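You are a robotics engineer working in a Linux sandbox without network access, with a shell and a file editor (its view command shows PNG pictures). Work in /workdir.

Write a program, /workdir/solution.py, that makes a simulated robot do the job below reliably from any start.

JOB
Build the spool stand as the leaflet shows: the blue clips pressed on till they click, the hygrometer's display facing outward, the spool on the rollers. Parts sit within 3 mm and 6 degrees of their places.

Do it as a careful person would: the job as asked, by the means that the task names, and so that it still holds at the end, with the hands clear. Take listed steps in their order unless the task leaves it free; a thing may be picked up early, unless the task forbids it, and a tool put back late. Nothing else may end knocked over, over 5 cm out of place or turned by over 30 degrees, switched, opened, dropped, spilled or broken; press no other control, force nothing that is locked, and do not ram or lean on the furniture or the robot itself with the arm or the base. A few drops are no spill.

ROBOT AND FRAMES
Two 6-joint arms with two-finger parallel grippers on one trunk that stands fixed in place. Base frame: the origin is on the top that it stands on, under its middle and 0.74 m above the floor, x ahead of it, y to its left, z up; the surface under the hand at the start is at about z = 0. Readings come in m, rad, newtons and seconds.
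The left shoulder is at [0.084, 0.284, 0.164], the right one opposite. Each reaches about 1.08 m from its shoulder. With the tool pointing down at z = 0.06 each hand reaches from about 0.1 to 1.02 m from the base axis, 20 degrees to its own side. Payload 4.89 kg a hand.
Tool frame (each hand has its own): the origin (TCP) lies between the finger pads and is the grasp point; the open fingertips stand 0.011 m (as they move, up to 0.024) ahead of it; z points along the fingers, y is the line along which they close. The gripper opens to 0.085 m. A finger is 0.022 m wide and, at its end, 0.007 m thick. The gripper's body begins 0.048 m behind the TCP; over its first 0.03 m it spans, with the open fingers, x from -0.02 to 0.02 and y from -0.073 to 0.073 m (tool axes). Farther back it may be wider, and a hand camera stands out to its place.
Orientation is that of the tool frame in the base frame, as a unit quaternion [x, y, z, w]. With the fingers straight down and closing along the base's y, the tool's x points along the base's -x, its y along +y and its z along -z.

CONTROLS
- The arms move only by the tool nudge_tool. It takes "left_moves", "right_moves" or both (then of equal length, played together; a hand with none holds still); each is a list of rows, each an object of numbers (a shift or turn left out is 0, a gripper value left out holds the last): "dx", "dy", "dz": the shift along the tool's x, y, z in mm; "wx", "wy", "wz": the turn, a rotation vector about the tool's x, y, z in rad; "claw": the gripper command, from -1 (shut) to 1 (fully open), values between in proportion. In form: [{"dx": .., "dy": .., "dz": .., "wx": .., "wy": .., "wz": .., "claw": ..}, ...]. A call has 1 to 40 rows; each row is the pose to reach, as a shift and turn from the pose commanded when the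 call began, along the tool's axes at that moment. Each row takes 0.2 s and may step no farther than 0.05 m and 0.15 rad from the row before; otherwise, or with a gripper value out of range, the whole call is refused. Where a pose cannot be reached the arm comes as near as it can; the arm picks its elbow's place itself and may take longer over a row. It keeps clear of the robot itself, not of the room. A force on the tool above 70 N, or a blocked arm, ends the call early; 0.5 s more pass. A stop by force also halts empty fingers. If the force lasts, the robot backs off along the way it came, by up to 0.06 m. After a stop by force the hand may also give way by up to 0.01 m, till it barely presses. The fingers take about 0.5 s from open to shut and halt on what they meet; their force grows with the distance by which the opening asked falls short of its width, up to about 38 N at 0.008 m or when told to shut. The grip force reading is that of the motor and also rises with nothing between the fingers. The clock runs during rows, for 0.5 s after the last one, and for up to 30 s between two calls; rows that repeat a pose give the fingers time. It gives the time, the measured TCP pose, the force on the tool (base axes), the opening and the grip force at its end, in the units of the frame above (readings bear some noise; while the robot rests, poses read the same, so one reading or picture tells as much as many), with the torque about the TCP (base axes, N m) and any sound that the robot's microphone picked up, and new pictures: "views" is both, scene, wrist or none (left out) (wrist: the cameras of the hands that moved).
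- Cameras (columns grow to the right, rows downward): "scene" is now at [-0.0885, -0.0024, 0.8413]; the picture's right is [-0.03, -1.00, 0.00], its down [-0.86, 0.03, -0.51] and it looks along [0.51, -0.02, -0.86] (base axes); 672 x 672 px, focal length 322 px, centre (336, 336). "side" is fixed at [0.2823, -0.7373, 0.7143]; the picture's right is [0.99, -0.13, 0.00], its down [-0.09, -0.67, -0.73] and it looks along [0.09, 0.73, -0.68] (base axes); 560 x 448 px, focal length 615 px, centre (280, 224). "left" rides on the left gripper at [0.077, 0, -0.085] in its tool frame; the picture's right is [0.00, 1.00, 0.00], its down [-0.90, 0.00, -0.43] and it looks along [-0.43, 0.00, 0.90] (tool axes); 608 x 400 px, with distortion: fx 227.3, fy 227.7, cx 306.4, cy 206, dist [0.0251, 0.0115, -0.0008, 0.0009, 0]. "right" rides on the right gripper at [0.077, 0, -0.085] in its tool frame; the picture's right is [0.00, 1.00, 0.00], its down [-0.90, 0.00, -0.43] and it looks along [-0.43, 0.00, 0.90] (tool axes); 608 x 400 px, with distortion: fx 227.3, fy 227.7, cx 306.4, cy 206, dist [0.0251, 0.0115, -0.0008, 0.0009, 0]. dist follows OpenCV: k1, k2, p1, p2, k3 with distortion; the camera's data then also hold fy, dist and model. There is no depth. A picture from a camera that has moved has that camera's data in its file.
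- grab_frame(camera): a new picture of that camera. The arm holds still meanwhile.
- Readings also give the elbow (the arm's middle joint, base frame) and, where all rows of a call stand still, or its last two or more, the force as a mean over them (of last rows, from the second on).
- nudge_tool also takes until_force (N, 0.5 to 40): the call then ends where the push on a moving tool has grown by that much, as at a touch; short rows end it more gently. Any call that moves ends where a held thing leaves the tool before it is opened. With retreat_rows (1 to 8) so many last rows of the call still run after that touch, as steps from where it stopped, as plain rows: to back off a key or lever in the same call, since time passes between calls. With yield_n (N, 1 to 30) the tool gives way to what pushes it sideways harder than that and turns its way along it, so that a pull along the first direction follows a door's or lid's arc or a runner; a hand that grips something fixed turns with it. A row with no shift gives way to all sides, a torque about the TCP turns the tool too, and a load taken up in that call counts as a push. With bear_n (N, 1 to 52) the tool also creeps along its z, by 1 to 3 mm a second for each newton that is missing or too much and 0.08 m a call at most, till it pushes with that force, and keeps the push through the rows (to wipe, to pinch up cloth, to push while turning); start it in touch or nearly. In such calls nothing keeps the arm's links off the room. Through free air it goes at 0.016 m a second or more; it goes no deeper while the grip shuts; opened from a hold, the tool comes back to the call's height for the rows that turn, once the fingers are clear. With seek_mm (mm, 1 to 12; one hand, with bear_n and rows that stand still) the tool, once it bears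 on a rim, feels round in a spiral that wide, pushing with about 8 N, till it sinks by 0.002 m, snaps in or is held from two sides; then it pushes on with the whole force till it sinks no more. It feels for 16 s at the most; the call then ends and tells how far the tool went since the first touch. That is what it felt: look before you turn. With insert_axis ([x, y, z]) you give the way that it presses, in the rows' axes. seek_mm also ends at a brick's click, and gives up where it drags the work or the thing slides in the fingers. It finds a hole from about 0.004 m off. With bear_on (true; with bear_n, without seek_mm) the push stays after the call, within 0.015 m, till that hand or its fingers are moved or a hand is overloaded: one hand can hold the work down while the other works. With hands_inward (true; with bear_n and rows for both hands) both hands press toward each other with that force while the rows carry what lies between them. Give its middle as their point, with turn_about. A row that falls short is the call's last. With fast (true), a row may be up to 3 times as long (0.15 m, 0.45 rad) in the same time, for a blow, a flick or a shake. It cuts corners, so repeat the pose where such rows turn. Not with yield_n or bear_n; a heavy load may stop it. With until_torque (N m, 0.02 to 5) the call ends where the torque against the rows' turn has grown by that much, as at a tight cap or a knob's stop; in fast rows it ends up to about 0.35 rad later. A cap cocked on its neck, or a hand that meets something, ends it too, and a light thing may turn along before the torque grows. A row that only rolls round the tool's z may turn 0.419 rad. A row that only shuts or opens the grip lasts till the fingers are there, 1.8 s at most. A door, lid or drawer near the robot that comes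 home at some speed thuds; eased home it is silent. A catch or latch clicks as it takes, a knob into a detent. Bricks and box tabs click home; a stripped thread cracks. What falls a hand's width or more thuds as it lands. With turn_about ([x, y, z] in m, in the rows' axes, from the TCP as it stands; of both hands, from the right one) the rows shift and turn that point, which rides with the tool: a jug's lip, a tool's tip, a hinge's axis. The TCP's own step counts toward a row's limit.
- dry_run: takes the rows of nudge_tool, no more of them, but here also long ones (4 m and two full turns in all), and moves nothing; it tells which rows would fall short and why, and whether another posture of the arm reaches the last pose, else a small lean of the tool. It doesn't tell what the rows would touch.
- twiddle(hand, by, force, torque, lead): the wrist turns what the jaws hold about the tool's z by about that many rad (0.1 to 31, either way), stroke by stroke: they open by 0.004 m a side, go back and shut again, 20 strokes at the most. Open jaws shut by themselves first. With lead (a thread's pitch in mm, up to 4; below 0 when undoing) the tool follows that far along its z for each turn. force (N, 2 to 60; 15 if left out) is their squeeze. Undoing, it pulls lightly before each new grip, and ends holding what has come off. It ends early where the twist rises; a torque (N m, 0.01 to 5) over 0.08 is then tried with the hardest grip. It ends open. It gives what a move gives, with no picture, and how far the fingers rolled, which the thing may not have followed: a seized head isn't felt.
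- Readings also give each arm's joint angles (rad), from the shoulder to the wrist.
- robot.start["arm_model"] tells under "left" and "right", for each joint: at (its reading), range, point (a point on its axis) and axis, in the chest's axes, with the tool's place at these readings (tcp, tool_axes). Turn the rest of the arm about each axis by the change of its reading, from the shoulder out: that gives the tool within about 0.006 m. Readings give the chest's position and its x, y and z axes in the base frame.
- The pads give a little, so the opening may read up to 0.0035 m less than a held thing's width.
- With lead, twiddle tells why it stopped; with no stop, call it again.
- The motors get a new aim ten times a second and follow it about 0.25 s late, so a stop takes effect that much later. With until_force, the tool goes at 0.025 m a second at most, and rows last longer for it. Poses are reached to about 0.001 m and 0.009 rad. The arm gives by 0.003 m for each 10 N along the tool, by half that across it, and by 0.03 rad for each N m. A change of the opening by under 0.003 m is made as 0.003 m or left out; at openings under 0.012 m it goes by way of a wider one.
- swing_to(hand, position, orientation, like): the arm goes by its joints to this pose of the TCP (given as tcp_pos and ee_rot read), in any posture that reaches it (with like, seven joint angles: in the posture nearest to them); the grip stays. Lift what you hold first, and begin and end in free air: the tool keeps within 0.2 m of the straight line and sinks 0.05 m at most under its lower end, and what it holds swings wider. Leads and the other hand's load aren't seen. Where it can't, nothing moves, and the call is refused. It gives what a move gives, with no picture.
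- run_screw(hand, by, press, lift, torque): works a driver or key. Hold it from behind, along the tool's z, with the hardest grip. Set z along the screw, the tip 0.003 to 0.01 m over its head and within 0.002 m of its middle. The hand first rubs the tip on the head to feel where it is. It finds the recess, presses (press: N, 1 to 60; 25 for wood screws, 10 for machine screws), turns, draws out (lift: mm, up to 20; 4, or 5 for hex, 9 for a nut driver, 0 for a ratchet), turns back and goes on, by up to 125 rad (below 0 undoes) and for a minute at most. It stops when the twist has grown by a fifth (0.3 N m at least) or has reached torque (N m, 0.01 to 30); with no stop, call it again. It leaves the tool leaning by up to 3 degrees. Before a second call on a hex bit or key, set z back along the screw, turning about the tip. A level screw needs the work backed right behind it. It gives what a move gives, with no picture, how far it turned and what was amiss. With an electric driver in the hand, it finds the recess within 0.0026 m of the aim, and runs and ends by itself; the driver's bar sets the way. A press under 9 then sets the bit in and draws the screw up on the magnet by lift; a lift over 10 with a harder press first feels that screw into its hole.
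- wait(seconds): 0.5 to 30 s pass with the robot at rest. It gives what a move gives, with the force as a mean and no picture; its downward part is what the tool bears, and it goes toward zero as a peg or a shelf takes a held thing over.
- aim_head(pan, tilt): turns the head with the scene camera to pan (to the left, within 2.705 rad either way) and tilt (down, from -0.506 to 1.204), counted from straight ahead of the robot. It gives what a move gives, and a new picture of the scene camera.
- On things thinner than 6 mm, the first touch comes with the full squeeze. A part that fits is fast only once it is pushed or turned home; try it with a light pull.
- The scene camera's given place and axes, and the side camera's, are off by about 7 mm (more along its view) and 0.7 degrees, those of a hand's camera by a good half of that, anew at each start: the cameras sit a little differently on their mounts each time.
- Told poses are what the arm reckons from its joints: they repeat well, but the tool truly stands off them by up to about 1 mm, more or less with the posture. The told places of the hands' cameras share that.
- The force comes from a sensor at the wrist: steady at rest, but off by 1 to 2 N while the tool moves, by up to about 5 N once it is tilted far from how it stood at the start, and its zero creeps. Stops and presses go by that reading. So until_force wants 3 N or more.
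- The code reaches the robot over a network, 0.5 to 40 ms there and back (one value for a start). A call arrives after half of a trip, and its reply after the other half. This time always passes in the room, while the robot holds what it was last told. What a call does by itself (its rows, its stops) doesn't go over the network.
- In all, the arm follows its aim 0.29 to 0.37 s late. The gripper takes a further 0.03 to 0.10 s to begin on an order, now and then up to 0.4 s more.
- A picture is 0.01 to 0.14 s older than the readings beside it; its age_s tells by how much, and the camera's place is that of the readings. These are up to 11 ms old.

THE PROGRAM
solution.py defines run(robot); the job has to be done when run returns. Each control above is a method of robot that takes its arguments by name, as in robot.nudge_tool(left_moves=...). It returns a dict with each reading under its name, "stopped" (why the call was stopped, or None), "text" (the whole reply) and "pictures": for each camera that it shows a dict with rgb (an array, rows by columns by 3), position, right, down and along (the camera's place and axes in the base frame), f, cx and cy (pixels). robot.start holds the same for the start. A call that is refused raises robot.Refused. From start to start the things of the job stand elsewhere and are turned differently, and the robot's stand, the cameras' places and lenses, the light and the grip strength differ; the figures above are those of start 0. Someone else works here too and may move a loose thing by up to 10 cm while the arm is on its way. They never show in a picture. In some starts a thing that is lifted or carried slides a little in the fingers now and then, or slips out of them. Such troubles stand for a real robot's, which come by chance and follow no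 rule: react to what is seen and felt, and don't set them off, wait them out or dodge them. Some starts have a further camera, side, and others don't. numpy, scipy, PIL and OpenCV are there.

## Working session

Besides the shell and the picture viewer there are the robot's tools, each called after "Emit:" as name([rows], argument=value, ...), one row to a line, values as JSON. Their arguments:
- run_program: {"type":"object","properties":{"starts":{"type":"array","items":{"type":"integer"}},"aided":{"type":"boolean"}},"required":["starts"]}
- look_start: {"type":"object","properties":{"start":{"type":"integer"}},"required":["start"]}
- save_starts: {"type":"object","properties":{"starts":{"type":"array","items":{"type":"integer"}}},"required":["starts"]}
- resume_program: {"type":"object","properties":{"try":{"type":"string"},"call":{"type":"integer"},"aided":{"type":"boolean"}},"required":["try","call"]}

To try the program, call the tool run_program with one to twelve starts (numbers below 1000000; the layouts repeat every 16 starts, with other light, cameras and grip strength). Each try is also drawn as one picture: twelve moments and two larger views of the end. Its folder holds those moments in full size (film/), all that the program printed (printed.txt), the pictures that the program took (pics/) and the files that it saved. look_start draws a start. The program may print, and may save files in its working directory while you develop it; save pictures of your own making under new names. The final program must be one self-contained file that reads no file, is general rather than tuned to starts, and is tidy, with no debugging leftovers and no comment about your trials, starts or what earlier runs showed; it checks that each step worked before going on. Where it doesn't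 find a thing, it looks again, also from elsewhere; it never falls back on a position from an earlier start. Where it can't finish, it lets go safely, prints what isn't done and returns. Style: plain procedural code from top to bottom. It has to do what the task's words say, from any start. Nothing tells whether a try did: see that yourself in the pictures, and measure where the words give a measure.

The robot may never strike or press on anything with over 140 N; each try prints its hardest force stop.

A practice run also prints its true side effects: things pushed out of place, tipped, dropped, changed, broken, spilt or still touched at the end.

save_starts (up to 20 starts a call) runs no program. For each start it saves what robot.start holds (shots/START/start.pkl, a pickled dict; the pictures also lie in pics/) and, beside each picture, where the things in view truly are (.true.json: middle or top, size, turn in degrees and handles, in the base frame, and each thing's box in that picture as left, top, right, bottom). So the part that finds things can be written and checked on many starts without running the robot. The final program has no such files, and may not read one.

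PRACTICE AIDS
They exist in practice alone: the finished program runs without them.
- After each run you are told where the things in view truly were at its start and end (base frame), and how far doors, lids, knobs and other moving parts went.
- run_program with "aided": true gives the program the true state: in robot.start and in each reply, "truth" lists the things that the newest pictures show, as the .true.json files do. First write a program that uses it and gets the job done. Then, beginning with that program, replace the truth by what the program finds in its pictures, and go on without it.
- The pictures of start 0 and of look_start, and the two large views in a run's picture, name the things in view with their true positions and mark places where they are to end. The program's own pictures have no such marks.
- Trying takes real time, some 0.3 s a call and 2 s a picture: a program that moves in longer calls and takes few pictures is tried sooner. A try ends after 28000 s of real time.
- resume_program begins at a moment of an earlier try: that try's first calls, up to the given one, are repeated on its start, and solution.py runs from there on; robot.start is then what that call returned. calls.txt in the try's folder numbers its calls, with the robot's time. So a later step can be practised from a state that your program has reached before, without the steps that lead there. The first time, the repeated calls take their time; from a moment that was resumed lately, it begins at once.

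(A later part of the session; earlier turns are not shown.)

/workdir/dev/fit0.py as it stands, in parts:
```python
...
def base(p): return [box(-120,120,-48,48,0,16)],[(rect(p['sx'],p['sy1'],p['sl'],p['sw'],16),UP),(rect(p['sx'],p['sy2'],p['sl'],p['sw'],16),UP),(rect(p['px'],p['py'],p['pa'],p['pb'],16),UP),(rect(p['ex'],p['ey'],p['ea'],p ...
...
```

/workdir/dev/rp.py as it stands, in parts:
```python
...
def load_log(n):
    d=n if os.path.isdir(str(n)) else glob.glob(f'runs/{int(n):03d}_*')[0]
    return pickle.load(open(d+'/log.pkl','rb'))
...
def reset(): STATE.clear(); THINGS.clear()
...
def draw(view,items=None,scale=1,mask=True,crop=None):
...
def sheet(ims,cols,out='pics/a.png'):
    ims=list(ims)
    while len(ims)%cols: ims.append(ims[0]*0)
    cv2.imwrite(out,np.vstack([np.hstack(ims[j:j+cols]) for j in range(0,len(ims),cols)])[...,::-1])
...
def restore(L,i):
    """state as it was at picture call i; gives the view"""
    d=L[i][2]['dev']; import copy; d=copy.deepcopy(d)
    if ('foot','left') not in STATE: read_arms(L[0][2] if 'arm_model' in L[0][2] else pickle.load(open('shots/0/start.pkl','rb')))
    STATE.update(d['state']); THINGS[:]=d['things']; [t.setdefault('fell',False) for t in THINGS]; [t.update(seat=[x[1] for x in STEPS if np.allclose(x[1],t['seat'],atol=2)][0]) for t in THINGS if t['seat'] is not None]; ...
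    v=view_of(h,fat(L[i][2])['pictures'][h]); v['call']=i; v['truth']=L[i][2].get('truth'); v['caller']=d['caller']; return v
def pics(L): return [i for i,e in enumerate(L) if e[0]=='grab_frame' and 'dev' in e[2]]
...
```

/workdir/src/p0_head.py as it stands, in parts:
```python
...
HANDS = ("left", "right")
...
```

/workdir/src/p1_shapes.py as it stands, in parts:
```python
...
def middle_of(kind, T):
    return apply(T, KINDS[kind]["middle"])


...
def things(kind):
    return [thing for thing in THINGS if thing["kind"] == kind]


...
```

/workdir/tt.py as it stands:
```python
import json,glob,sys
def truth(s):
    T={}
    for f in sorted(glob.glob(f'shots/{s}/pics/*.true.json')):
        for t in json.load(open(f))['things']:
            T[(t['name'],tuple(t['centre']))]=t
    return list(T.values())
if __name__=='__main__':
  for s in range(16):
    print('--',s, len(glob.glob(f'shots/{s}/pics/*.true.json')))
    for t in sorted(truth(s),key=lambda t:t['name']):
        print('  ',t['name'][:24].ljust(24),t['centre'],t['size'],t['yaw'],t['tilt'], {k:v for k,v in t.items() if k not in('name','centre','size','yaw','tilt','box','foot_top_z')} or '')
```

```bash
cd /workdir && cat src/p5_look.py src/p6_plan.py; cat mk.sh dev/wrap.py dev/ed.py dev/sm.sh
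```

```text
# ---------------------------------------------------------------- looking

def look(hand):
    return view_of(hand, STATE["robot"].grab_frame(camera=hand)["pictures"][hand])


def viewpoints(hand, spot, reach, earlier, side):
    """Tool poses from which the camera sees the spot freely, unlike the earlier views, the best first.

    side is the direction from which the spot is best seen, or zero.
    """
    options = []
    for heading, slant, roll, farther in itertools.product(range(0, 360, 30), (25, 40, 52), (0, -60, 60), (1, 1.3, 1.8)):
        towards = spin(Z, heading) @ spin(Y, -slant) @ DOWN @ spin(Z, roll)
        T = pose(spot) @ towards @ pose(-reach * farther * Z) @ inv(aligned(pose(CAMERA_PLACE), Z, CAMERA_AXIS))
        q = joints_for(hand, T)
        if q is not None:
            alike = sum(max(0, towards[:3, 2] @ unit(spot - camera(view)[:3, 3]) - 0.72) for view in earlier)
            effort = 0.5 * abs(q - STATE["joints", hand]).max() + abs(slant - 33) / 12 + abs(roll) / 50 + 5 * farther
            options.append((effort + 25 * alike + 12 * towards[:3, 2] @ side, T))
    for _, T in sorted(options, key=lambda option: option[0]):
        eye = apply(T, CAMERA_PLACE)
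        arms = np.vstack(arm_spheres(hand, joints_for(hand, T))[:3] + arm_spheres(OTHER[hand], STATE["joints", OTHER[hand]]))
        tall = [one for one in others() if np.linalg.norm(middle_of(one["kind"], one["pose"]) - spot) > 25 and one["kind"] != "base"]
        if (np.all(room_now(hand, T) > [22, 40, 8])
                and sphere_gap(beads(eye, spot, 20), arms) > 0
                and not any(hidden(eye, spot[None] + 5 * Z, one["kind"], one["pose"])[0] for one in tall)):
            yield T


def look_at(hand, spots, reach, side=np.zeros(3)):
    """A picture of each spot, each from another side."""
    views = []
    for spot in spots:
        choices = itertools.islice(viewpoints(hand, spot, reach, views, side), 3)
        if any(travel(hand, T) for T in choices):
            views.append(look(hand))
    return views


def hand_for(spot):
    """The hand that looks at a spot: the one with a load, else the one on its side or the one that is out already."""
    out = [hand for hand in HANDS if STATE["load", hand]]
    out = out or [hand for hand in HANDS if abs(STATE["tool", hand][1, 3]) < 600 and SIDE[hand] * spot[1] > -150]
    hand = out[0] if len(out) == 1 else "left" if spot[1] > 0 else "right"
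    take_turn(hand)
    return hand


def overview(hand, round_):
    """Pictures of the hand's half of the table from high up; each round takes them from other places."""
    take_turn(hand)
    views, s = [], SIDE[hand]
    for x, y, yaw in ((380, 400, -80), (330, 250, -130), (400, 40, 0), (430, 300, 0), (320, 150, 130)):
        T = pose((x + 25 * (round_ % 3), s * (y + 40 * (round_ % 2)), 300)) @ spin(Z, s * (yaw + 35 * (round_ % 4))) @ DOWN
        if np.all(room_now(hand, T) > 5) and travel(hand, T):
            views.append(look(hand))
    return views


def calibrate(hand, base):
    """Finds how the hand's camera is mounted from pictures of the base's pockets."""
    take_turn(hand)
    first = not any(("calibrated", one) in STATE for one in HANDS)
    spots = [apply(base["pose"], (x, 0, 16)) for x in (0, -50, 50)]
    views = look_at(hand, spots, 230) + look_at(hand, spots, 160)
    T = base["pose"]
    for reaches in ((12, 8, 5), (5, 3, 2), (2, 1.5, 1.5)):
        T = right_way_round(base, T, views)
        T = refine(base, T, views, (10, 10, 0.01, 0.01, 0.01, 5) if first else (0.5, 0.5, 0.01, 0.01, 0.01, 1), reaches, calibrate=True)
    if len(views) < 5 or min(agreement(base, T, [view]) for view in views) < GOOD_FIT:
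        STATE["mount", hand], STATE["offset", hand] = np.eye(4), np.zeros(3)
        return None
    STATE["calibrated", hand] = True
    set_pose(base, T)
    set_gap(hand, OPEN)
    return views


def find_all(wanted, views):
    """Finds things as they are laid out at the start, and takes more pictures while any is missing."""
    for round_ in range(1, 5):
        for thing in wanted:
            if thing["pose"] is None and not detect(thing, views, as_laid_out=True) and round_ > 1:
                detect(thing, views)
        missing = [thing["kind"] for thing in wanted if thing["pose"] is None]
        if not missing:
            return
        views[:] = overview("left", round_) + overview("right", round_)
    raise Trouble("could not find: " + ", ".join(missing))


def add_rests():
    """Notes the wooden board and rests, by the parts that stand on them."""
    frames, rollers = (np.mean([part["pose"][:2, 3] for part in things(kind)], axis=0) for kind in ("frame", "roller"))
    if abs(np.linalg.norm(frames - rollers) - 93) < 6:
        along = unit(np.append(frames - rollers, 0))
        add_thing("board", from_axes(np.append(rollers, 0) + 18 * along, along, Z))
    for part in things("eye") + things("spool"):
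        if floor_of(part["kind"], part["pose"]) > 2.5:
            yaw = np.degrees(np.arctan2(part["pose"][1, 0], part["pose"][0, 0]))
            add_thing(part["kind"] + " rest", resting(part["kind"] + " rest", Z, yaw, part["pose"][:2, 3]))


def survey():
    """Finds everything on the table and calibrates both hand cameras on the way."""
    views = overview("left", 0) + overview("right", 0)
    find_all([add_thing(kind) for kind in ("leaflet", "spool", "base")], views)
    base = things("base")[0]
    for hand in ("right", "left"):
        for round_ in range(1, 4):
            if calibrate(hand, base):
                break
            lose(base)
            views[:] = overview("left", round_) + overview("right", round_)
            find_all([base], views)
        require(("calibrated", hand) in STATE, f"the {hand} camera could not be calibrated on the base")
    for thing in things("leaflet") + things("spool"):
        set_pose(thing, best_pose(thing, views, [thing["pose"]])[0])
    find_all([add_thing(kind) for kind, _, _ in STEPS[:-1]], views)
    add_rests()


def search(thing):
    """Finds a thing that is not where it was: first around that place, then all over the table."""
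    kind, spot = KINDS[thing["kind"]], np.append(thing["last"][:2], 20)
    for round_ in range(5):
        if round_ < 2:
            views = look_at(hand_for(spot), [spot] * 4, 200 + 80 * round_ + kind["radius"])
        else:
            views = overview("left", round_) + overview("right", round_)
        if detect(thing, views):
            return
    raise Trouble(f"the {thing['kind']} cannot be found")


def close_views(name, T, count):
    """Pictures of a thing at T from near by and from several sides; of a display, from the front."""
    spot, reach = middle_of(name, T), 150 + KINDS[name]["radius"] / 2
    side = -T[:3, 1] * [1, 1, 0] * KINDS[name].get("display", 0)
    hand = hand_for(spot)
    views = look_at(hand, [spot] * count, reach, side)
    if len(views) < 2 and not loads():
        take_turn(OTHER[hand])
        views += look_at(OTHER[hand], [spot] * 2, reach, side)
    require(views, f"no camera gets a view of the {name}")
    return views


def inspect(thing):
    """Looks closely at a thing from two sides, notes its pose and gives the pictures."""
    name = thing["kind"]
    for attempt in range(3):
        if thing["pose"] is None:
            search(thing)
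        T, spot = thing["pose"], middle_of(name, thing["pose"])
        views = close_views(name, T, 2 + attempt)
        votes = [evidence(view, thing) for view in views]
        T, score = best_pose(thing, views, [T] + rough_poses(thing, views, votes, spot, [up_of(T)], [floor_of(name, T)]))
        if score < SURE_FIT:
            T, score = best_pose(thing, views, [T] + rough_poses(thing, views, votes, spot, KINDS[name]["ups"], floors_at(thing, spot)))
        if score > GOOD_FIT:
            set_pose(thing, T)
            return views
        lose(thing)
    raise Trouble(f"the {name} cannot be made out")


def is_gone(thing, views):
    """Whether the pictures show the thing's place without the thing."""
    faces, T = KINDS[thing["kind"]]["faces"], thing["pose"]
    showing = [view for view in views if len(face_pixels(view, thing, T, faces)) > 0.15 * len(faces)]
    return bool(showing) and agreement(thing, refine(thing, T, showing, (2, 2, 1, 0.01, 0.01, 3), (5, 3, 2)), showing) < 0.25


def check_around(spot, views):
    """Finds again any loose thing near the spot that the pictures show to be gone."""
    for thing in others(*loads()):
        loose = KINDS[thing["kind"]]["colour"] and thing["kind"] != "leaflet" and thing["seat"] is None
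        if loose and gap_to(thing["kind"], thing["pose"], np.array([[*spot, 200]])) < 0 and is_gone(thing, views):
            inspect(thing)


# ---------------------------------------------------------------- choosing grasps

HOVER, MOST_LEAN = 60, 62
LEAST_ROOM, AMPLE_ROOM = np.array([0.6, 0.7, 2]), np.array([4, 2, 14])


def grasps(kind):
    """The ways to hold a part, each with the tool's pose in the part's frame."""
    if ("grasps", kind) not in STATE:
        STATE["grasps", kind] = [
            {"tool": spin_about(point, axis, quarter + degrees) @ from_axes(point, side * axis, np.roll(axis, 1))
             @ pose((aside, 0, ahead - tip_depth(width))), "axis": axis, "point": point, "width": width,
             "opening": width + spare, "cost": cost + 2 * (7 - ahead) + abs(aside) + (14 - spare)}
            for (axis, width, point, cost), quarter, degrees, side, (ahead, aside), spare in itertools.product(
                KINDS[kind]["grips"], (0, 90, 180, 270), (0, 10, 20, 30, 38, 45, 52, 60, 70, 80), (1, -1),
                ((7, 0), (4, 0), (1.5, 6), (1.5, -6), (1, 8.5), (1, -8.5), (-3.7, 0)), (14, 8))]
    return STATE["grasps", kind]


def lean(T):
    return np.degrees(np.arccos(np.clip(-T[2, 2], -1, 1)))


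def tightness(hand, idle, part, T, held, width, opening, slack=0):
    """What the lack of room costs where the hand takes or leaves a part at T; infinite if there is too little."""
    tool, around = T @ inv(held), others(part)
    least = room(hand, tool, finger_spheres(width), idle, around)
    for height in (0, 12, 30, HOVER):
        if np.any(least < LEAST_ROOM - slack):
            break
        least = np.minimum(least, room(hand, raised(tool, height), finger_spheres(opening), idle, around + [{**part, "pose": T}]))
    return np.inf if np.any(least < LEAST_ROOM - slack) else np.maximum(AMPLE_ROOM - least, 0) @ [2, 3, 1]


def handy(part, T, grasp):
    """A quick test of a grasp with the part at T: the tool does not lean too far, and the hand is clear of table and things."""
    tool = T @ grasp["tool"]
    if lean(tool) > MOST_LEAN:
        return False
    spheres = moved(tool, np.vstack([finger_spheres(grasp["width"]), HAND_SPHERES]))
    return (spheres[:, 2] - spheres[:, 3]).min() > 0.7 and all(gap_to(one["kind"], one["pose"], spheres) > 0.6 for one in others(part))


def connected(hand, park, part, grasp, source, target):
    """Whether the hand has a clear way to the part at the source pose, and on with it to the target."""
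    start, idle = parked(hand) if park else STATE["aim", hand], joints_for(OTHER[hand], parked(OTHER[hand], park))
    first, second = raised(source @ grasp["tool"], HOVER), raised(target @ grasp["tool"], 35)
    loaded = grip_spheres(grasp["width"], part["kind"], inv(grasp["tool"]))
    return (next(clear_ways(hand, start, first, finger_spheres(grasp["opening"]), idle, others(part) + [{**part, "pose": source}]), None) is not None
            and next(clear_ways(hand, first, second, loaded, idle, others(part)), None) is not None)


def plan_move(part, source, targets):
    """The best hand and grasp that take a part from the source pose to one of the targets, or None."""
    options, targets = [], [raised(target, 1.2) for target in targets]
    for grasp in grasps(part["kind"]):
        fitting = [i for i, target in enumerate(targets) if max(lean(source @ grasp["tool"]), lean(target @ grasp["tool"])) < MOST_LEAN]
        for index in fitting if fitting and handy(part, source, grasp) else ():
            leans = np.array([lean(source @ grasp["tool"]), lean(targets[index] @ grasp["tool"])])
            for hand, park in itertools.product(HANDS, (0, 1)):
                waiting = distance(STATE["tool", hand], parked(hand)) < 10
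                options.append((grasp["cost"] + leans @ leans / 100 + 8 * park + 3 * waiting, grasp, index, hand, park))
    best, blocked = {"cost": np.inf}, []
    for cost, grasp, index, hand, park in sorted(options, key=lambda option: option[0]):
        ends = [joints_for(hand, T @ grasp["tool"]) for T in (source, targets[index])] if cost < best["cost"] else [None]
        if any(q is None for q in ends) or blocked.count((hand, park)) > 5 or not handy(part, targets[index], grasp):
            continue
        cost += abs(ends[0] - ends[1]).max() + 10 * part["tried"].count((hand, id(grasp)))
        idle = joints_for(OTHER[hand], parked(OTHER[hand], park))
        for T, opening in ((source, grasp["opening"]), (targets[index], grasp["width"] + 8)):
            if cost < best["cost"]:
                cost += tightness(hand, idle, part, T, inv(grasp["tool"]), grasp["width"], opening)
        if cost < best["cost"] and connected(hand, park, part, grasp, source, targets[index]):
            best = {"cost": cost, "grasp": grasp, "index": index, "hand": hand, "park": park}
        elif cost < best["cost"]:
            blocked.append((hand, park))
    return best if "hand" in best else None


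def free_spots(part):
    """The three roomiest bare spots of the table in front of the robot, well apart."""
    spots = np.mgrid[220:481:20, -360:421:20, 10:11].reshape(3, -1).T
    gaps = np.min([box_gap(KINDS[other["kind"]], apply(inv(other["pose"]), spots)) for other in others(part)], axis=0)
    chosen = []
    for index in np.argsort(0.05 * np.linalg.norm(spots - [330, 0, 0], axis=1) - np.minimum(gaps, 130)):
        if gaps[index] > KINDS[part["kind"]]["radius"] + 12 and all(np.linalg.norm(spots[index] - spot) > 120 for spot in chosen):
            chosen.append(spots[index])
    return chosen[:3]


def plan_detour(part, targets):
    """A move to a resting pose from which the part can be seated, or else one that at least turns it over."""
    name, now, second_best = part["kind"], up_of(part["pose"]), (None, None)
    for spot, up in itertools.product(free_spots(part), KINDS[name]["ups"]):
        rests = [resting(name, up, yaw, spot) for yaw in range(0, 360, 45)]
        while rests and up[2] != -1 and (name, up[2]) != ("clip", 1):
            plan = plan_move(part, part["pose"], rests)
            if plan is None:
                break
            rest = rests.pop(plan["index"])
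            if plan_move(part, rest, targets):
                return plan, rest
            if second_best[0] is None and up @ now < 1:
                second_best = plan, rest
    return second_best


#!/bin/bash
# usage: mk.sh [extra dev files]  -> solution.py
cd /workdir; cat src/p*.py "$@" > solution.py; python3 -m py_compile solution.py


# ======== dev wrapper
import pickle, time, sys, warnings
warnings.simplefilter('ignore')
np.set_printoptions(precision=2, suppress=True, linewidth=200)
class Spy:
    def __init__(s, robot):
        s.r = robot; s.start = robot.start; s.Refused = robot.Refused; s.log = [('start', {}, s.slim(robot.start))]
    def slim(s, r):
        r = dict(r); r['pictures'] = {k: {a: (cv2.imencode('.png', b)[1] if a == 'rgb' else b) for a, b in p.items()} for k, p in r.get('pictures', {}).items()}; return r
    def __getattr__(s, name):
        def call(**kw):
            r = getattr(s.r, name)(**kw); s.log.append((name, kw, s.slim(r)))
            if r.get('heard') or (r.get('stopped') and 'until_force' not in kw) or (r.get('stopped') and 'left' in r['stopped'][20:]): say('  REPLY', r.get('heard'), r.get('stopped'))
            return r
        return call
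_run = run
def run(robot):
    spy = Spy(robot)
    try: _run(spy)
    finally: pickle.dump(spy.log, open('log.pkl', 'wb'))
LOG = []
def fmt(T): return str(np.r_[T[:3, 3], Rotation.from_matrix(T[:3, :3]).as_euler('ZYX', degrees=True)].round(1))
def say(*a):
    with open('dev.txt', 'a') as f: print(len(STATE['robot'].log) - 1, *a, file=f)
def spy_on(name, after):
    f = globals()[name]
    def g(*a, **k):
        r = f(*a, **k); after(r, *a, **k); return r
    globals()[name] = g
def near_truth(th):
    N = {'clip':'clip','frame':'frame','roller':'roller','pod':'pod','hygrometer':'hygrom','eye':'filament eye','spool':'sample spool','base':'base','leaflet':'leaflet'}
    for name, kw, r in STATE['robot'].log[::-1]:
        if name == 'grab_frame':
            c = [t for t in r.get('truth', []) if N[th['kind']] in t['name']]
            if not c or th['pose'] is None: return ''
            m = middle_of(th['kind'], th['pose']); t = min(c, key=lambda t: np.linalg.norm(1000 * np.array(t['centre']) - m))
            return f"err {(m - 1000 * np.array(t['centre'])).round(1)} y{t['yaw']} t{t['tilt']}"
LAST = {}
spy_on('agreement', lambda r, *a: LAST.update(a=round(r, 2)))
spy_on('best_pose', lambda r, th, v, g: r[1] > 0.3 and say('   best', th['kind'], len(v), fmt(r[0]), round(r[1], 2)))
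spy_on('calibrate', lambda r, h, b: say('calib', h, bool(r), STATE['mount', h][:3, 3], np.degrees(rotvec(STATE['mount', h])), STATE['offset', h], fmt(b['pose'])))
spy_on('inspect', lambda r, th: say('inspect', th['kind'], fmt(th['pose']), near_truth(th)))
spy_on('refit', lambda r, th, *a: say('  refit', th['kind'], fmt(th['pose']), LAST['a'], near_truth(th)))
spy_on('lower', lambda r, h, T, f: say('  lower', f, None if r is None else round(r, 1), (STATE['tool', h][:2, 3] - T[:2, 3]).round(1)))
spy_on('seated', lambda r, p, home, v: say('  seated', p['kind'], r, LAST['a'], near_truth({**p, 'pose': home})))
spy_on('plan_move', lambda r, p, s, t: (len(t) < 3 and s is p['pose'] and sys._getframe(2).f_code.co_name == 'fetch') and say('plan', p['kind'], r and (r['hand'], r['park'], round(r['cost']), r['grasp']['width'], round(lean(s @ r['grasp']['tool'])))))
spy_on('pick', lambda r, p, plan, v: say('  picked gap', round(STATE['gap', plan['hand']], 1)))
spy_on('press', lambda r, *a: say('  pressed'))
_rl = refit_load
def refit_load(h, v):
    a = STATE['load', h]['held']; _rl(h, v); b = STATE['load', h]['held']; k = STATE['load', h]['part']
    say('  in hand', 'SLID' if STATE['load', h]['slid'] else '', (middle_of(k['kind'], b) - middle_of(k['kind'], a)).round(1), np.degrees(rotvec(b @ inv(a))).round(1), round(agreement(k, k['pose'], [v], 3), 2), near_truth(k))
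_T = Trouble
class Trouble(Exception):
    def __init__(s, m):
        super().__init__(m); say('TROUBLE', m, LAST.get('a'))
_look = look
def look(h):
    import copy
    v = _look(h); STATE['robot'].log[-1][2]['dev'] = copy.deepcopy(dict(things=THINGS, state={k: x for k, x in STATE.items() if k[0] in ('mount', 'offset', 'load', 'calibrated', 'wood', 'tool', 'gap', 'joints')}, caller=sys._getframe(1).f_code.co_name))
    return v
spy_on('plan_detour', lambda r, p, t: say('detour', r[0] and (r[0]['hand'], r[0]['park'], round(r[0]['cost']), r[0]['grasp']['width'], fmt(r[1]))))
spy_on('is_gone', lambda r, th, v: (r or th['seat'] is not None) and say('  gone?', th['kind'], r, LAST.get('a')))
def sub(p,a,b,n=1):
    p='/workdir/src/'+[f for f in __import__('os').listdir('/workdir/src') if f.startswith(p)][0]
    s=open(p).read(); assert s.count(a)>=1,(p,a); open(p,'w').write(s.replace(a,b) if n==0 else s.replace(a,b,n))
def cut(p,a,b,new):
    p='/workdir/src/'+[f for f in __import__('os').listdir('/workdir/src') if f.startswith(p)][0]
    s=open(p).read(); i=s.index(a); j=s.index(b,i) if b else len(s); open(p,'w').write(s[:i]+new+s[j:])
#!/bin/bash
# one-line summaries of dev.txt
for d in "$@"; do echo -n "$d: "; grep -v "   best" $d/dev.txt | awk '/lower 3.5/{n++; printf "%s ",$4} /lower 10/{printf "(%s) ",$4} /in hand SLID/{printf "SLID@%s ",$1} /seated/{printf "%s=%s%s | ",substr($3,1,4),$5,($4=="True"?"":"NO")} /lower 4 /{printf "p%s | ", $4} /TROUBLE/{printf "\n   T@%s %s %s %s %s %s; ",$1,$4,$5,$6,$7,$8} /^[0-9]* detour/{printf "D "} /gone\? .* True/{printf "GONE-%s ",$3}'; echo; done
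```

```bash
cd /workdir && ls runs | tail -20; cat dev/sl.py; cat dev/rp.py; dev/sm.sh runs/020_*
```

```text
012_start0
013_start0
014_start0
015_start0
015_start1
015_start2
016_start0
017_start0
018_start0
018_start3
019_start1
019_start2
019_start4
019_start5
020_start10
020_start11
020_start6
020_start7
020_start8
020_start9
exec(open('/workdir/dev/rp.py').read())
N={'clip':'clip','frame':'frame','roller':'roller','pod':'pod','hygrometer':'hygrom','eye':'filament eye','spool':'sample spool'}
for r in sys.argv[1:]:
    L=load_log(r); P=pics(L); out=[]
    for a,b in zip(P,P[1:]):
        da,db=L[a][2]['dev'],L[b][2]['dev']; h=L[a][1]['camera']
        if da['caller']!='pick' or db['caller']=='pick': continue
        if L[a+1][0]!='nudge_tool': continue
        Ta=da['state']['tool',h]; ld=db['state']['load',h]
        ta=min(L[a][2]['truth'],key=lambda t:np.linalg.norm(1000*np.array(t['centre'])-Ta[:3,3])+100*(not any(n in t['name'] for n in N.values())))
        if ld is None:
            for k in range(a+1,b):
                if L[k][0]=='nudge_tool' and L[k][2][h+'_finger_gap']<0.004:
                    out.append(f"DROP {ta['name'][-6:]}@{k} t+{L[k][2]['time_s']-L[a+1][2]['time_s']:.1f} rows {len(L[k][1][h+'_moves'])} at {(1000*np.array(L[k][2][h+'_tcp_pos'])).round()}"); break
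            continue
        Tb=db['state']['tool',h]; tb=[t for t in L[b][2]['truth'] if t['name']==ta['name']]
        if not tb: continue
        tb=min(tb,key=lambda t:np.linalg.norm(1000*np.array(t['centre'])-Tb[:3,3]))
        d=apply(inv(Tb),1000*np.array(tb['centre']))-apply(inv(Ta),1000*np.array(ta['centre']))
        if np.linalg.norm(d)>1.9: out.append(f"{ta['name'][-6:]}@{b} {d.round(1)} tilt {ta['tilt']}>{tb['tilt']} lean {lean(Ta):.0f}>{lean(Tb):.0f}")
    print(r,'; '.join(out))
import pickle,glob,sys,time,os,json
os.chdir("/workdir"); sys.path.insert(0,"/workdir")
for f in sorted(glob.glob('src/p*.py')): exec(compile(open(f).read(),f,'exec'))
np.set_printoptions(precision=2,suppress=True,linewidth=200)
def load_log(n):
    d=n if os.path.isdir(str(n)) else glob.glob(f'runs/{int(n):03d}_*')[0]
    return pickle.load(open(d+'/log.pkl','rb'))
def fat(r):
    r=dict(r); r['pictures']={k:{a:(cv2.imdecode(b,1) if a=='rgb' else b) for a,b in p.items()} for k,p in r.get('pictures',{}).items()}; return r
def reset(): STATE.clear(); THINGS.clear()
def all_views(L,upto=999):
    read_arms(L[0][2]); V=[]
    for i,(name,kw,r) in enumerate(L[1:],1):
        if 'left_tcp_pos' in r: note(r)
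        if name=='grab_frame' and kw['camera'] in HANDS and len(V)<upto:
            V.append(view_of(kw['camera'],fat(r)['pictures'][kw['camera']])); V[-1]['call']=i; V[-1]['truth']=r.get('truth')
    return V
def draw(view,items=None,scale=1,mask=True,crop=None):
    im=view['rgb'].copy()
    if mask: im[~view['free']]=im[~view['free']]*0.5+[100,0,100]
    o=np.zeros(2); size=(int(608*scale),int(400*scale))
    if crop is not None: size=(crop[1],crop[1]); o=pixels(view,crop[0])-crop[1]/2/scale
    im=cv2.warpAffine(im,np.array([[scale,0,-o[0]*scale],[0,scale,-o[1]*scale]]),size,flags=cv2.INTER_CUBIC).clip(0,255).astype(np.uint8)
    for th,T in (items if items is not None else [(t,t['pose']) for t in others()]):
        if KINDS[th['kind']]['colour'] is None: P=apply(T,KINDS[th['kind']]['edges'][::3,0])
        else: P=find_edges(view,th,T,2)[0]
        for u in pixels(view,P): cv2.circle(im,tuple(((u-o)*scale).round().clip(-9,9999).astype(int)),0 if scale<2 else 1,(0,255,0) if th['kind']!='pod' else (255,0,0),-1)
    return im[::-1,::-1]
def sheet(ims,cols,out='pics/a.png'):
    ims=list(ims)
    while len(ims)%cols: ims.append(ims[0]*0)
    cv2.imwrite(out,np.vstack([np.hstack(ims[j:j+cols]) for j in range(0,len(ims),cols)])[...,::-1])
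def show(T): return str(np.r_[T[:3,3],Rotation.from_matrix(T[:3,:3]).as_euler('ZYX',degrees=True)].round(2))
def restore(L,i):
    """state as it was at picture call i; gives the view"""
    d=L[i][2]['dev']; import copy; d=copy.deepcopy(d)
    if ('foot','left') not in STATE: read_arms(L[0][2] if 'arm_model' in L[0][2] else pickle.load(open('shots/0/start.pkl','rb')))
    STATE.update(d['state']); THINGS[:]=d['things']; [t.setdefault('fell',False) for t in THINGS]; [t.update(seat=[x[1] for x in STEPS if np.allclose(x[1],t['seat'],atol=2)][0]) for t in THINGS if t['seat'] is not None]; h=L[i][1]['camera']
    v=view_of(h,fat(L[i][2])['pictures'][h]); v['call']=i; v['truth']=L[i][2].get('truth'); v['caller']=d['caller']; return v
def pics(L): return [i for i,e in enumerate(L) if e[0]=='grab_frame' and 'dev' in e[2]]
def zoom(v,th,T,scale=5,size=300): return np.ascontiguousarray(draw(v,[(th,T)],scale,False,(middle_of(th['kind'],T),size)))
runs/020_start10: -0.2 fram=0.91 | 9.1 8.5 9.0 8.8 8.7 9.0 8.9 8.7 -0.1 fram=0.93 | -0.2 roll=0.76 | -0.3 roll=0.78 | 5.8 1.8 clip=0.8 | p0.7 | 1.9 clip=0.82 | p1.0 | 1.7 clip=0.81 | p0.9 | D 0.2 1.7 clip=0.73 | p0.9 | 8.3 -0.4 pod=0.72 | 9.7 9.5 8.9 9.4 9.8 9.1 9.7 9.7 8.4 9.6 8.5 9.6 9.7 -0.3 hygr=0.81 | -0.5 eye=0.76 | 0.2 spoo=0.87 | 
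runs/020_start11: -0.2 fram=0.92 | 0.3 fram=0.94 | -0.0 roll=0.79 | 0.2 roll=0.79 | 1.9 clip=0.8 | p0.2 | 1.7 clip=0.7 | p0.1 | 2.5 (2.4) clip=0.89 | p0.7 | D 
   T@283 fingers met something on the; D 2.0 0.5 clip=0.89 | p-0.0 | -0.5 pod=0.87 | 9.0 -0.2 hygr=0.84 | 9.4 0.8 eye=0.84 | 0.2 spoo=0.93 | 
runs/020_start6: 0.3 fram=0.91 | 12.2 3.7 (3.7) fram=0.9 | -0.3 roll=0.84 | -0.5 roll=0.86 | GONE-clip 1.2 clip=0.89 | p0.8 | 
   T@268 clip left the fingers 0.9; 1.3 clip=0.86 | p0.6 | 5.7 1.9 clip=0.73 | p0.6 | 0.5 clip=0.93 | p0.8 | 
   T@419 is no way to the; 
   T@451 is no way to the; 9.4 9.7 -0.0 pod=0.85 | 9.4 0.2 hygr=0.82 | 8.4 8.3 8.3 9.6 9.5 -0.4 eye=0.93 | 0.5 spoo=0.87 | 
runs/020_start7: -0.1 fram=0.94 | -0.1 fram=0.94 | -0.4 roll=0.77 | -0.6 roll=0.79 | 6.6 2.0 clip=0.81 | p1.0 | D 0.0 6.6 5.9 5.8 6.9 1.6 clip=0.93 | p1.0 | 7.3 5.7 6.1 6.2 2.0 clip=0.82 | p0.8 | 5.9 2.0 clip=0.8 | p0.8 | -0.0 pod=0.9 | 0.0 hygr=0.87 | 9.1 10.2 9.1 9.3 9.8 9.2 10.1 8.6 0.4 eye=0.9 | 0.0 spoo=0.91 | 
runs/020_start8: 8.8 9.2 9.2 10.0 0.1 fram=0.94 | 9.1 0.1 fram=0.95 | -0.4 roll=0.81 | -0.4 roll=0.86 | GONE-clip 1.0 clip=0.88 | p-0.5 | D 0.1 5.3 5.1 1.3 clip=0.88 | p-0.6 | D 
   T@373 clip left the fingers 0.92; 
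   T@412 clip left the fingers 0.87; 6.3 5.7 1.7 clip=0.88 | p-0.4 | D 2.3 1.3 clip=0.78 | p-0.6 | -0.1 pod=0.72 | SLID@578 13.0 
   T@580 hygrometer is not held as; SLID@590 3.2 SLID@615 9.1 -1.2 hygr=0.8 | 8.9 9.2 9.0 9.6 9.1 8.6 9.5 9.1 SLID@665 11.3 9.2 9.5 9.2 11.2 9.6 9.0 11.0 10.8 SLID@686 11.3 9.8 9.6 10.9 11.1 11.2 9.0 9.9 11.2 SLID@707 11.2 11.0 9.4 10.5 11.0 11.2 9.1 9.8 11.1 
   T@725 eye does not go into; SLID@736 1.1 -0.1 eye=0.92 | -0.2 spoo=0.92 | 
runs/020_start9: 3.0 (3.0) fram=0.94 | -0.1 fram=0.95 | -0.2 roll=0.82 | -0.2 roll=0.81 | 5.7 1.8 clip=0.88 | p0.5 | D 0.3 
   T@281 clip left the fingers 0.74; 5.9 1.7 clip=0.87 | p-0.7 | 1.4 clip=0.86 | p0.7 | 
   T@414 clip left the fingers 0.8; 3.0 (2.6) clip=0.77 | p0.4 | -0.1 pod=0.78 | 9.6 10.1 10.2 10.2 10.0 10.1 10.1 10.0 9.5 10.0 10.0 9.9 10.1 9.8 10.1 9.9 10.2 10.2 10.1 10.1 10.0 8.7 10.1 10.0 9.9 10.1 9.4 10.2 9.9 9.1 9.9 10.3 
   T@592 hygrometer does not go into; 9.9 10.1 10.1 10.0 10.0 10.1 9.7 10.0 10.0 10.0 10.2 10.0 9.8 9.9 9.8 10.2 9.9 9.8 9.9 9.8 10.1 9.6 9.9 9.9 9.6 9.8 9.7 9.9 10.1 9.8 9.9 10.3 
   T@676 hygrometer does not go into; 2.1 10.5 10.2 10.3 10.3 10.3 10.1 10.3 10.2 9.4 10.2 10.2 10.2 10.0 8.7 10.2 10.2 9.7 10.1 9.6 10.1 10.2 8.8 10.0 10.3 10.2 10.2 9.2 10.2 10.2 9.1 10.1 10.2 
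   T@781 hygrometer does not go into; 10.1 10.0 9.9 10.1 10.2 10.0 10.0 10.1 10.0 10.2 10.2 10.1 10.1 10.2 10.1 10.1 10.2 10.1 10.1 10.2 10.1 9.4 10.0 10.1 10.2 10.2 9.7 10.1 10.1 9.4 10.1 10.0 
   T@865 hygrometer does not go into; -0.3 0.0 hygr=0.84 | 
   T@994 is no way to the; 9.2 9.1 8.9 9.5 -0.0 eye=0.8 | 2.3 spoo=0.87 | 
```

```bash
cd /workdir && cat dev/pl.py dev/nw.py; cat dev/sv.py
```

```text
exec(open('/workdir/dev/rp.py').read())
import tt
def setup(s):
    reset(); st=pickle.load(open(f'shots/{s}/start.pkl','rb')); read_arms(st)
    for h in HANDS: STATE['tool',h]=STATE['aim',h]=parked(h); STATE['joints',h]=joints_for(h,parked(h))
    N={'clip':'clip','frame':'frame','roller':'roller','pod':'pod','hygrometer':'hygrom','eye':'filament eye','spool':'sample spool','base':'base','leaflet':'leaflet'}
    for t in tt.truth(s):
        for k,n in N.items():
            if n in t['name']:
                c=1000*np.array(t['centre']); yaw=t['yaw']+(90 if k in('leaflet','eye') else 0)
                T=resting(k,KINDS[k]['ups'][0],yaw,c,KINDS[k].get('stands',0))
                if k=='roller': T=resting(k,Z,yaw+90 if t['size'][0]>t['size'][1] else yaw,c,14)
                if not any(distance(T,o['pose'])<3 for o in things(k)): add_thing(k,T)
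    add_rests()
if __name__=='__main__':
  for s in map(int,sys.argv[1:]):
    setup(s); base=things('base')[0]; out=[]; t0=time.time()
    for name,seat,entry in STEPS:
        loose=[p for p in things(name) if p['seat'] is None]
        if not loose: out.append(name+':none'); continue
        part=min(loose,key=lambda p:distance(p['pose'],base['pose']@seat)); homes=[base['pose']@o for o in twins(name,seat)]
        p=plan_move(part,part['pose'],homes); tag=''
        if p is None: p,rest=plan_detour(part,homes); tag='DETOUR'
        out.append(f"{name[:3]}:{tag}"+(f"{p['hand'][0]}{p['park'] or ''}/{p['cost']:.0f}/{lean(part['pose']@p['grasp']['tool']):.0f}" if p else 'FAIL'))
        part['seat']=seat; set_pose(base,base['pose'])
    print(s,round(time.time()-t0),' '.join(out),flush=True)
exec(open('/workdir/dev/rp.py').read())
import warnings; warnings.simplefilter('ignore')
def at(L,i,j):
    reset(); restore(L,pics(L)[0]); v=restore(L,i)
    for k in range(i,j+1):
        if 'left_tcp_pos' in L[k][2]: note(L[k][2])
    for h in HANDS: STATE['aim',h]=STATE['tool',h]
    return v
def why(hand,T,gap=OPEN,n=8):
    gap = None if STATE["load", hand] else gap
    start, width = STATE["aim", hand], STATE["gap", hand] if gap is None else gap
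    a,b=room_now(hand, start, width), room_now(hand, T, width); print('ends',a,b,'q',joints_for(hand,start),joints_for(hand,T))
    need = np.minimum(np.minimum(a,b) - 1, [12, 10, 6])
    for k,(rise, crossing, descent) in enumerate(ways_to(hand, start, T)):
        if k<n: print(k,[np.min([room_now(hand,U,width) for U in leg],axis=0).round() if leg else None for leg in (rise,crossing,descent)])
    print('ways',k+1)
if __name__=='__main__':
    L=load_log('runs/019_start5')
    v=at(L,296,298); part=min([t for t in things('clip') if t['seat'] is None],key=lambda t:np.linalg.norm(pixels(v,t['pose'][:3,3])-v['centre']))
    print(show(part['pose'])); base=things('base')[0]; seat=open_steps()[0][1]
    plan,rest=plan_detour(part,[base['pose']@t for t in twins('clip',seat)]); print(plan['hand'],plan['park'],plan['cost'])
    T=raised(part['pose']@plan['grasp']['tool'],HOVER); print(show(T)); why(plan['hand'],T,plan['grasp']['opening'])
    v=at(L,538,538); h='left'; load=STATE['load',h]; base=things('base')[0]; name,seat,entry=open_steps()[0]
    T=raised(base['pose']@seat@inv(load['held']),entry+25); print(show(T),lean(T)); why(h,T)
exec(open('/workdir/dev/rp.py').read())
import tt
NAMES={'clip':'clip','frame':'frame','roller':'roller','pod':'pod','hygrometer':'hygrom','eye':'filament eye','spool':'sample spool','base':'base','leaflet':'leaflet','board':'board','eye rest':'guide rest','spool rest':'spool rest'}
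def err(th,s):
    c=[t for t in tt.truth(s%16) if NAMES[th['kind']] in t['name']]
    if th['pose'] is None: return 'MISSING'
    m=middle_of(th['kind'],th['pose'])
    if not c: return 'no truth '+str(m.round())
    t=min(c,key=lambda t:np.linalg.norm(1000*np.array(t['centre'])-m))
    return f"{np.linalg.norm((1000*np.array(t['centre'])-m)[:2]):.1f}/{(m[2]-1000*t['centre'][2]):.1f}"
def offline_survey(d,verbose=False):
    reset(); L=load_log(d); read_arms(L[0][2]); it=iter(list(enumerate(L))[1:])
    def nextview():
        for i,(name,kw,r) in it:
            if 'left_tcp_pos' in r: note(r)
            if name=='grab_frame' and kw['camera'] in HANDS:
                v=view_of(kw['camera'],fat(r)['pictures'][kw['camera']]); v['call']=i; ALL.append(v); return v
    g=globals(); g['ALL']=[]
    def ov(h,r):
        if r: raise Trouble('more views wanted')
        return [nextview() for _ in range(5)]
    g['overview']=ov; g['look_at']=lambda h,spots,*a:[nextview() for _ in spots]
    g['take_turn']=lambda *a:None; g['set_gap']=lambda *a:None; g['nextview']=nextview
    try: survey()
    except Trouble as e: print('TROUBLE',e)
def spy_best():
    f=best_pose
    def g(th,v,gs):
        r=f(th,v,gs); print('   best',th['kind'],len(v),show(r[0]),round(r[1],2)); return r
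    globals()['best_pose']=g
if __name__=='__main__':
  if '-v' in sys.argv: spy_best()
  for d in [a for a in sys.argv[1:] if a!='-v']:
    s=int(d.split('start')[1].strip('/')); t0=time.time(); offline_survey(d)
    print(d,round(time.time()-t0),[(STATE['mount',h][:3,3].round(1),STATE['offset',h].round(1)) for h in HANDS]); print('   ',' '.join(t['kind'][:4]+':'+err(t,s) for t in THINGS))
```

```bash
cd /workdir && cat > dev/pk.py <<'E'
exec(open('/workdir/dev/rp.py').read())
import re
rows=[]
for d in sys.argv[1:]:
    L=load_log(d); seq=[]
    for line in open(d+'/dev.txt'):
        w=line.split()
        if w[1]=='lower' and w[2]=='3.5' and w[3]!='None': seq.append((int(w[0]),float(w[3])))
        if w[1]=='picked' or w[1]=='TROUBLE': seq=[]
        if w[1]=='seated' and seq:
            k=w[2]; i,h=seq[-1]; hand=[x for x in HANDS if x+'_moves' in L[i][1]][0]
            P=lambda i:1000*np.array(L[i][2][hand+'_tcp_pos'])
            b=[j for j in pics(L) if j<i][-1]; base=[t for t in L[b][2]['dev']['things'] if t['kind']=='base'][0]['pose']
            if k not in('roller','spool'):
                fails=[((P(j)-P(i))@base[:3,:3])[:2].round(1) for j,_ in seq[:-1]]
                start=((P(i-1)-P(i))@base[:3,:3])[:2].round(1)
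                print(d[-7:],k[:4],'from',start,'fails',' '.join(f"({a:.1f},{b:.1f})" for a,b in fails[:14]))
            seq=[]
E
python3 dev/pk.py runs/020_* runs/019_* | grep -v "fails $" ; python3 dev/pk.py runs/020_* runs/019_* | grep -c "fails $"; python3 dev/sl.py runs/020_* runs/019_* runs/018_*
```

```text
start10 fram from [ 0.1 -0.5] fails (-0.8,0.1) (-0.6,0.4) (-0.8,0.2) (-0.1,0.1) (-0.9,-0.3) (-0.2,-0.3) (-0.8,0.6) (-0.8,-0.3)
start10 clip from [-0.9  0.1] fails (-0.7,0.1)
start10 pod from [0.6 0.1] fails (0.3,0.1)
start10 hygr from [0.5 0.1] fails (-1.5,0.3) (-1.0,0.3) (-0.4,0.3) (-1.0,0.8) (-2.4,0.1) (-0.8,0.1) (-2.5,1.3) (-1.5,-0.1) (-0.4,0.3) (-1.5,0.5) (-0.6,-0.5) (-0.9,1.6) (-2.0,-0.2)
start11 hygr from [-0.1 -0. ] fails (-0.2,0.2)
start11 eye from [0.  0.2] fails (-0.1,-0.0)
_start6 fram from [-0.  0.] fails (0.3,-0.1)
_start6 clip from [-0.  -0.3] fails (-0.0,-0.2)
_start6 pod from [0.1 0.1] fails (-0.9,0.4) (-1.0,1.4)
_start6 hygr from [ 0.2 -0.2] fails (-0.1,0.0)
_start6 eye from [0.6 0.1] fails (0.4,0.4) (0.0,0.4) (0.1,0.4) (1.4,0.5) (0.6,1.7)
_start7 clip from [-0.2  0.3] fails (-0.2,0.5)
_start7 clip from [-0.8  0.8] fails (-1.1,-0.7) (-0.4,0.3) (-0.2,0.1) (-1.3,-0.4)
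_start7 clip from [-1.2  0.5] fails (-1.5,-0.0) (-0.5,0.5) (-0.9,0.4) (-1.2,0.6)
_start7 clip from [0.1 0.3] fails (0.2,0.1)
_start7 eye from [0.6 0.2] fails (-0.2,-0.4) (1.0,0.2) (-0.4,-0.4) (-0.1,-0.2) (0.3,0.2) (-0.3,-0.5) (0.9,-0.0) (-0.2,-0.1)
_start8 fram from [ 0.1 -0.1] fails (0.3,-0.3) (0.4,-0.3) (0.5,-0.7) (1.4,0.0)
_start8 fram from [-0.1 -0.2] fails (-0.2,-0.6)
_start8 clip from [ 0.7 -0.4] fails (0.3,-0.5) (0.5,-0.8)
_start8 clip from [0.3 0.1] fails (0.3,0.1) (0.2,0.3)
_start8 hygr from [0.3 0.1] fails (0.9,4.0)
_start9 clip from [ 0.1 -0. ] fails (0.3,0.1)
_start9 clip from [-0.3  0.8] fails (-0.5,0.7)
_start9 eye from [0.  0.1] fails (-0.5,0.5) (-0.4,0.6) (-0.1,0.3) (-0.8,0.9)
_start1 hygr from [ 0.1 -0. ] fails (-0.3,0.0)
_start1 eye from [ 0.1 -0.2] fails (-0.2,0.9) (-0.2,1.0) (-0.9,0.2) (0.3,0.1) (-0.3,0.4) (-0.4,0.2) (0.4,0.4) (-0.5,0.8)
_start2 fram from [0.4 0.2] fails (0.5,0.2)
_start2 clip from [0.2 0.1] fails (0.7,0.2) (0.4,0.1) (0.2,0.1)
_start2 hygr from [ 0.3 -0.1] fails (0.2,-0.1)
_start2 eye from [-0.6 -0.3] fails (-0.4,-0.2)
_start4 clip from [-0.1 -0. ] fails (-0.1,0.1)
_start4 clip from [-0.2 -0. ] fails (-0.3,-0.1) (-0.2,0.1)
_start4 hygr from [-0.2 -0.1] fails (0.0,-0.1)
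_start4 eye from [-0.2  0.1] fails (-0.4,0.7) (-0.2,0.1)
_start5 fram from [-0.   0.1] fails (0.0,0.0)
_start5 clip from [-0.3 -0. ] fails (0.2,0.2)
_start5 clip from [ 0.3 -0.2] fails (0.4,-0.1)
51
runs/020_start10 e clip@206 [0.4 1.4 1.7] tilt 90>1 lean 38>52
runs/020_start11 e clip@256 [-1.4  0.3  1.9] tilt 90>1 lean 38>52; e clip@300 [ 0.6 -0.1  2.1] tilt 90>88 lean 10>10; e clip@321 [1.9 0.4 0.9] tilt 90>1 lean 38>52
runs/020_start6  frame@153 [0.6 0.  3.2] tilt 0>0 lean 0>0; DROP e clip@268 t+7.2 rows 39 at [551. 266. 312.]; e clip@336 [ 1.7 -1.  -0.8] tilt 90>1 lean 38>52; e clip@370 [-0.8 -1.4 -1.1] tilt 90>1 lean 38>52
runs/020_start7 e clip@273 [-1.   1.7 -0.4] tilt 90>0 lean 30>60; nt pod@386 [-1.9  0.4  0.2] tilt 0>0 lean 10>10
runs/020_start8 DROP e clip@373 t+1.6 rows 7 at [126. 239.  90.]; DROP e clip@412 t+4.4 rows 15 at [336. 180. 159.]; e clip@454 [-1.2 -1.2  1.2] tilt 90>2 lean 52>38; e clip@493 [-0.6  0.1  2.8] tilt 90>89 lean 0>0; ometer@615 [-0.2 -0.3  6.8] tilt 0>1 lean 0>0
runs/020_start9  frame@133 [-0.9  0.5  3.5] tilt 0>0 lean 0>0; e clip@256 [ 1.9 -0.6  0.7] tilt 90>90 lean 0>0; DROP e clip@281 t+7.9 rows 9 at [408. -77. 154.]; DROP e clip@414 t+3.4 rows 17 at [243. 392. 158.]; e clip@459 [0.7 1.  2.4] tilt 90>0 lean 60>30; ometer@519 [ 0.5 -2.3 -0.1] tilt 0>0 lean 0>0;  spool@1052 [ 1.  -0.2  2.9] tilt 90>90 lean 0>0
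runs/019_start1 
runs/019_start2  frame@102 [1.9 0.7 0.4] tilt 0>0 lean 0>0
runs/019_start4  frame@102 [-0.2 -2.8  0. ] tilt 0>0 lean 0>0; roller@144 [-2.3  0.6 -0.3] tilt 90>90 lean 0>0; roller@165 [-1.8  0.4  0.7] tilt 90>90 lean 0>0; e clip@187 [2.1 0.2 0.8] tilt 90>1 lean 30>60; e clip@220 [1.6 1.1 1.8] tilt 90>0 lean 38>52; e clip@255 [1.9 0.2 1.2] tilt 90>0 lean 38>53; e clip@315 [-1.9 -0.2 -2.4] tilt 90>1 lean 38>52
runs/019_start5 roller@179 [-1.5 -1.1  0.7] tilt 90>90 lean 0>0; e clip@243 [ 0.6 -1.8  1.4] tilt 90>1 lean 38>52; ometer@509 [1.4 1.7 0.4] tilt 0>91 lean 32>59; ometer@535 [0.3 1.4 1.3] tilt 90>128 lean 38>1
runs/018_start0 roller@279 [ 1.4 -1.   1. ] tilt 90>90 lean 10>10; e clip@322 [ 2.  -0.1 -0.9] tilt 90>2 lean 38>52
runs/018_start3 e clip@296 [1.8 0.1 0.8] tilt 90>1 lean 30>60; e clip@466 [ 0.9  2.3 -0.1] tilt 90>0 lean 45>45
```

```bash
cd /workdir && cat dev/vh.py; grep -n "hygro" runs/020_start10/dev.txt runs/020_start9/dev.txt runs/020_start7/dev.txt| grep -v best | head -60
```

```text
exec(open('/workdir/dev/rp.py').read())
import warnings; warnings.simplefilter('ignore')
# usage: vh.py kind run:from-to ...  zoom on the kind in all pictures between the calls
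ims=[]; kind=sys.argv[1]
for a in sys.argv[2:]:
  r,cs=a.split(':'); L=load_log('runs/'+r); lo,hi=map(int,cs.split('-'))
  for i in pics(L):
    if lo<=i<=hi:
      reset(); restore(L,pics(L)[0]); v=restore(L,i); h=v['hand']
      c=[t for t in things(kind) if t['pose'] is not None]
      if not c: continue
      eye=camera(v); th=min(c,key=lambda t:np.linalg.norm(pixels(v,middle_of(kind,t['pose']))-v['centre']))
      sc=min(5,120/KINDS[kind]['radius']); im=np.ascontiguousarray(draw(v,[(th,th['pose'])] if os.environ.get('D') else [],sc,False,(middle_of(kind,th['pose']),300)))
      cv2.putText(im,f"{r[-2:]}:{i}",(5,20),0,0.6,(255,0,0),2); ims.append(im)
sheet(ims,min(5,len(ims)))
runs/020_start10/dev.txt:144:374 inspect hygrometer [ 199.2 -364.5   -0.   160.8    0.     0. ] err [-0.8  0.5 -0. ] y161.0 t0
runs/020_start10/dev.txt:145:374 plan hygrometer ('left', 1, 14, 14, 10)
runs/020_start10/dev.txt:146:381   refit hygrometer [ 199.2 -364.2   -0.   161.2    0.     0. ] 0.82 err [-0.8  0.8 -0. ] y161.0 t0
runs/020_start10/dev.txt:147:383   refit hygrometer [ 198.7 -364.2   -0.   160.9    0.     0. ] 0.79 err [-1.3  0.8 -0. ] y161.0 t0
runs/020_start10/dev.txt:167:432   seated hygrometer True 0.81 err [0.  0.1 0. ] y-168.0 t0
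runs/020_start10/dev.txt:198:491   gone? hygrometer False 0.73
runs/020_start9/dev.txt:162:507 inspect hygrometer [ 347.3 -294.5   -0.   -32.4   -0.     0. ] err [-0.7 -0.5 -0. ] y-32.0 t0
runs/020_start9/dev.txt:163:507 plan hygrometer ('right', 0, 2, 14, 0)
runs/020_start9/dev.txt:164:511   refit hygrometer [ 347.3 -294.6   -0.   -32.4   -0.     0. ] 0.81 err [-0.7 -0.6 -0. ] y-32.0 t0
runs/020_start9/dev.txt:165:513   refit hygrometer [ 347.7 -295.2   -0.   -32.2   -0.     0. ] 0.8 err [-0.3 -1.2 -0. ] y-32.0 t0
runs/020_start9/dev.txt:207:592 TROUBLE the hygrometer does not go into its place 0.67
runs/020_start9/dev.txt:250:676 TROUBLE the hygrometer does not go into its place 0.71
runs/020_start9/dev.txt:256:696 inspect hygrometer [ 257.5 -179.6    0.    -0.5    0.    -0. ] err [-0.5 -0.6  0. ] y0.0 t0
runs/020_start9/dev.txt:257:696 plan hygrometer ('right', 0, 4, 14, 10)
runs/020_start9/dev.txt:258:700   refit hygrometer [ 257.8 -179.6    0.    -0.6    0.    -0. ] 0.82 err [-0.2 -0.6  0. ] y0.0 t0
runs/020_start9/dev.txt:259:702   refit hygrometer [ 258.8 -179.6    0.     0.1   -0.    -0. ] 0.87 err [ 0.8 -0.6  0. ] y0.0 t0
runs/020_start9/dev.txt:301:781 TROUBLE the hygrometer does not go into its place 0.68
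runs/020_start9/dev.txt:344:865 TROUBLE the hygrometer does not go into its place 0.69
runs/020_start9/dev.txt:350:885 inspect hygrometer [ 258.6 -179.6   -0.    -0.6   -0.     0. ] err [-0.4 -0.6 -0. ] y0.0 t0
runs/020_start9/dev.txt:351:885 plan hygrometer ('right', 0, 4, 14, 0)
runs/020_start9/dev.txt:352:888   refit hygrometer [ 258.6 -179.5   -0.    -0.5   -0.     0. ] 0.82 err [-0.4 -0.5 -0. ] y0.0 t0
runs/020_start9/dev.txt:353:890   refit hygrometer [ 258.  -179.7   -0.    -0.    -0.     0. ] 0.84 err [-1.  -0.7 -0. ] y0.0 t0
runs/020_start9/dev.txt:358:907   seated hygrometer True 0.84 err [-0.2 -1.6 -0. ] y146.0 t0
runs/020_start9/dev.txt:397:1073   gone? hygrometer False 0.81
runs/020_start7/dev.txt:144:397 inspect hygrometer [ 475.8 -300.     0.  -123.5   -0.     0. ] err [-0.2 -0.   0. ] y-124.0 t0
runs/020_start7/dev.txt:145:397 plan hygrometer ('right', 0, 2, 14, 0)
runs/020_start7/dev.txt:146:400   refit hygrometer [ 475.7 -300.     0.  -123.3    0.     0. ] 0.9 err [-0.3  0.   0. ] y-124.0 t0
runs/020_start7/dev.txt:147:402   refit hygrometer [ 475.7 -299.4   -0.  -123.1    0.     0. ] 0.86 err [-0.3  0.6 -0. ] y-124.0 t0
runs/020_start7/dev.txt:152:418   seated hygrometer True 0.87 err [-0.5 -0.5 -0. ] y-166.0 t0
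runs/020_start7/dev.txt:193:496   gone? hygrometer False 0.8
```

```bash
cd /workdir && cat > dev/hy.py <<'E'
exec(open('/workdir/dev/rp.py').read())
import warnings; warnings.simplefilter('ignore')
ims=[]
for r,cs in (('020_start9',(511,513,700,702)),('020_start10',(381,383)),('020_start7',(400,402))):
    L=load_log('runs/'+r)
    for i in cs:
        reset(); restore(L,pics(L)[0]); v=restore(L,i); th=things('hygrometer')[0]
        im=np.ascontiguousarray(draw(v,[(th,th['pose'])],3,False,(middle_of('hygrometer',th['pose']),400)))
        im=(255*(im/255.)**0.6).astype(np.uint8)
        cv2.putText(im,f"{r[-2:]}:{i}",(5,20),0,0.6,(255,0,0),2); ims.append(im)
sheet(ims,4)
E
python3 dev/hy.py
```

```text
(no output)
```

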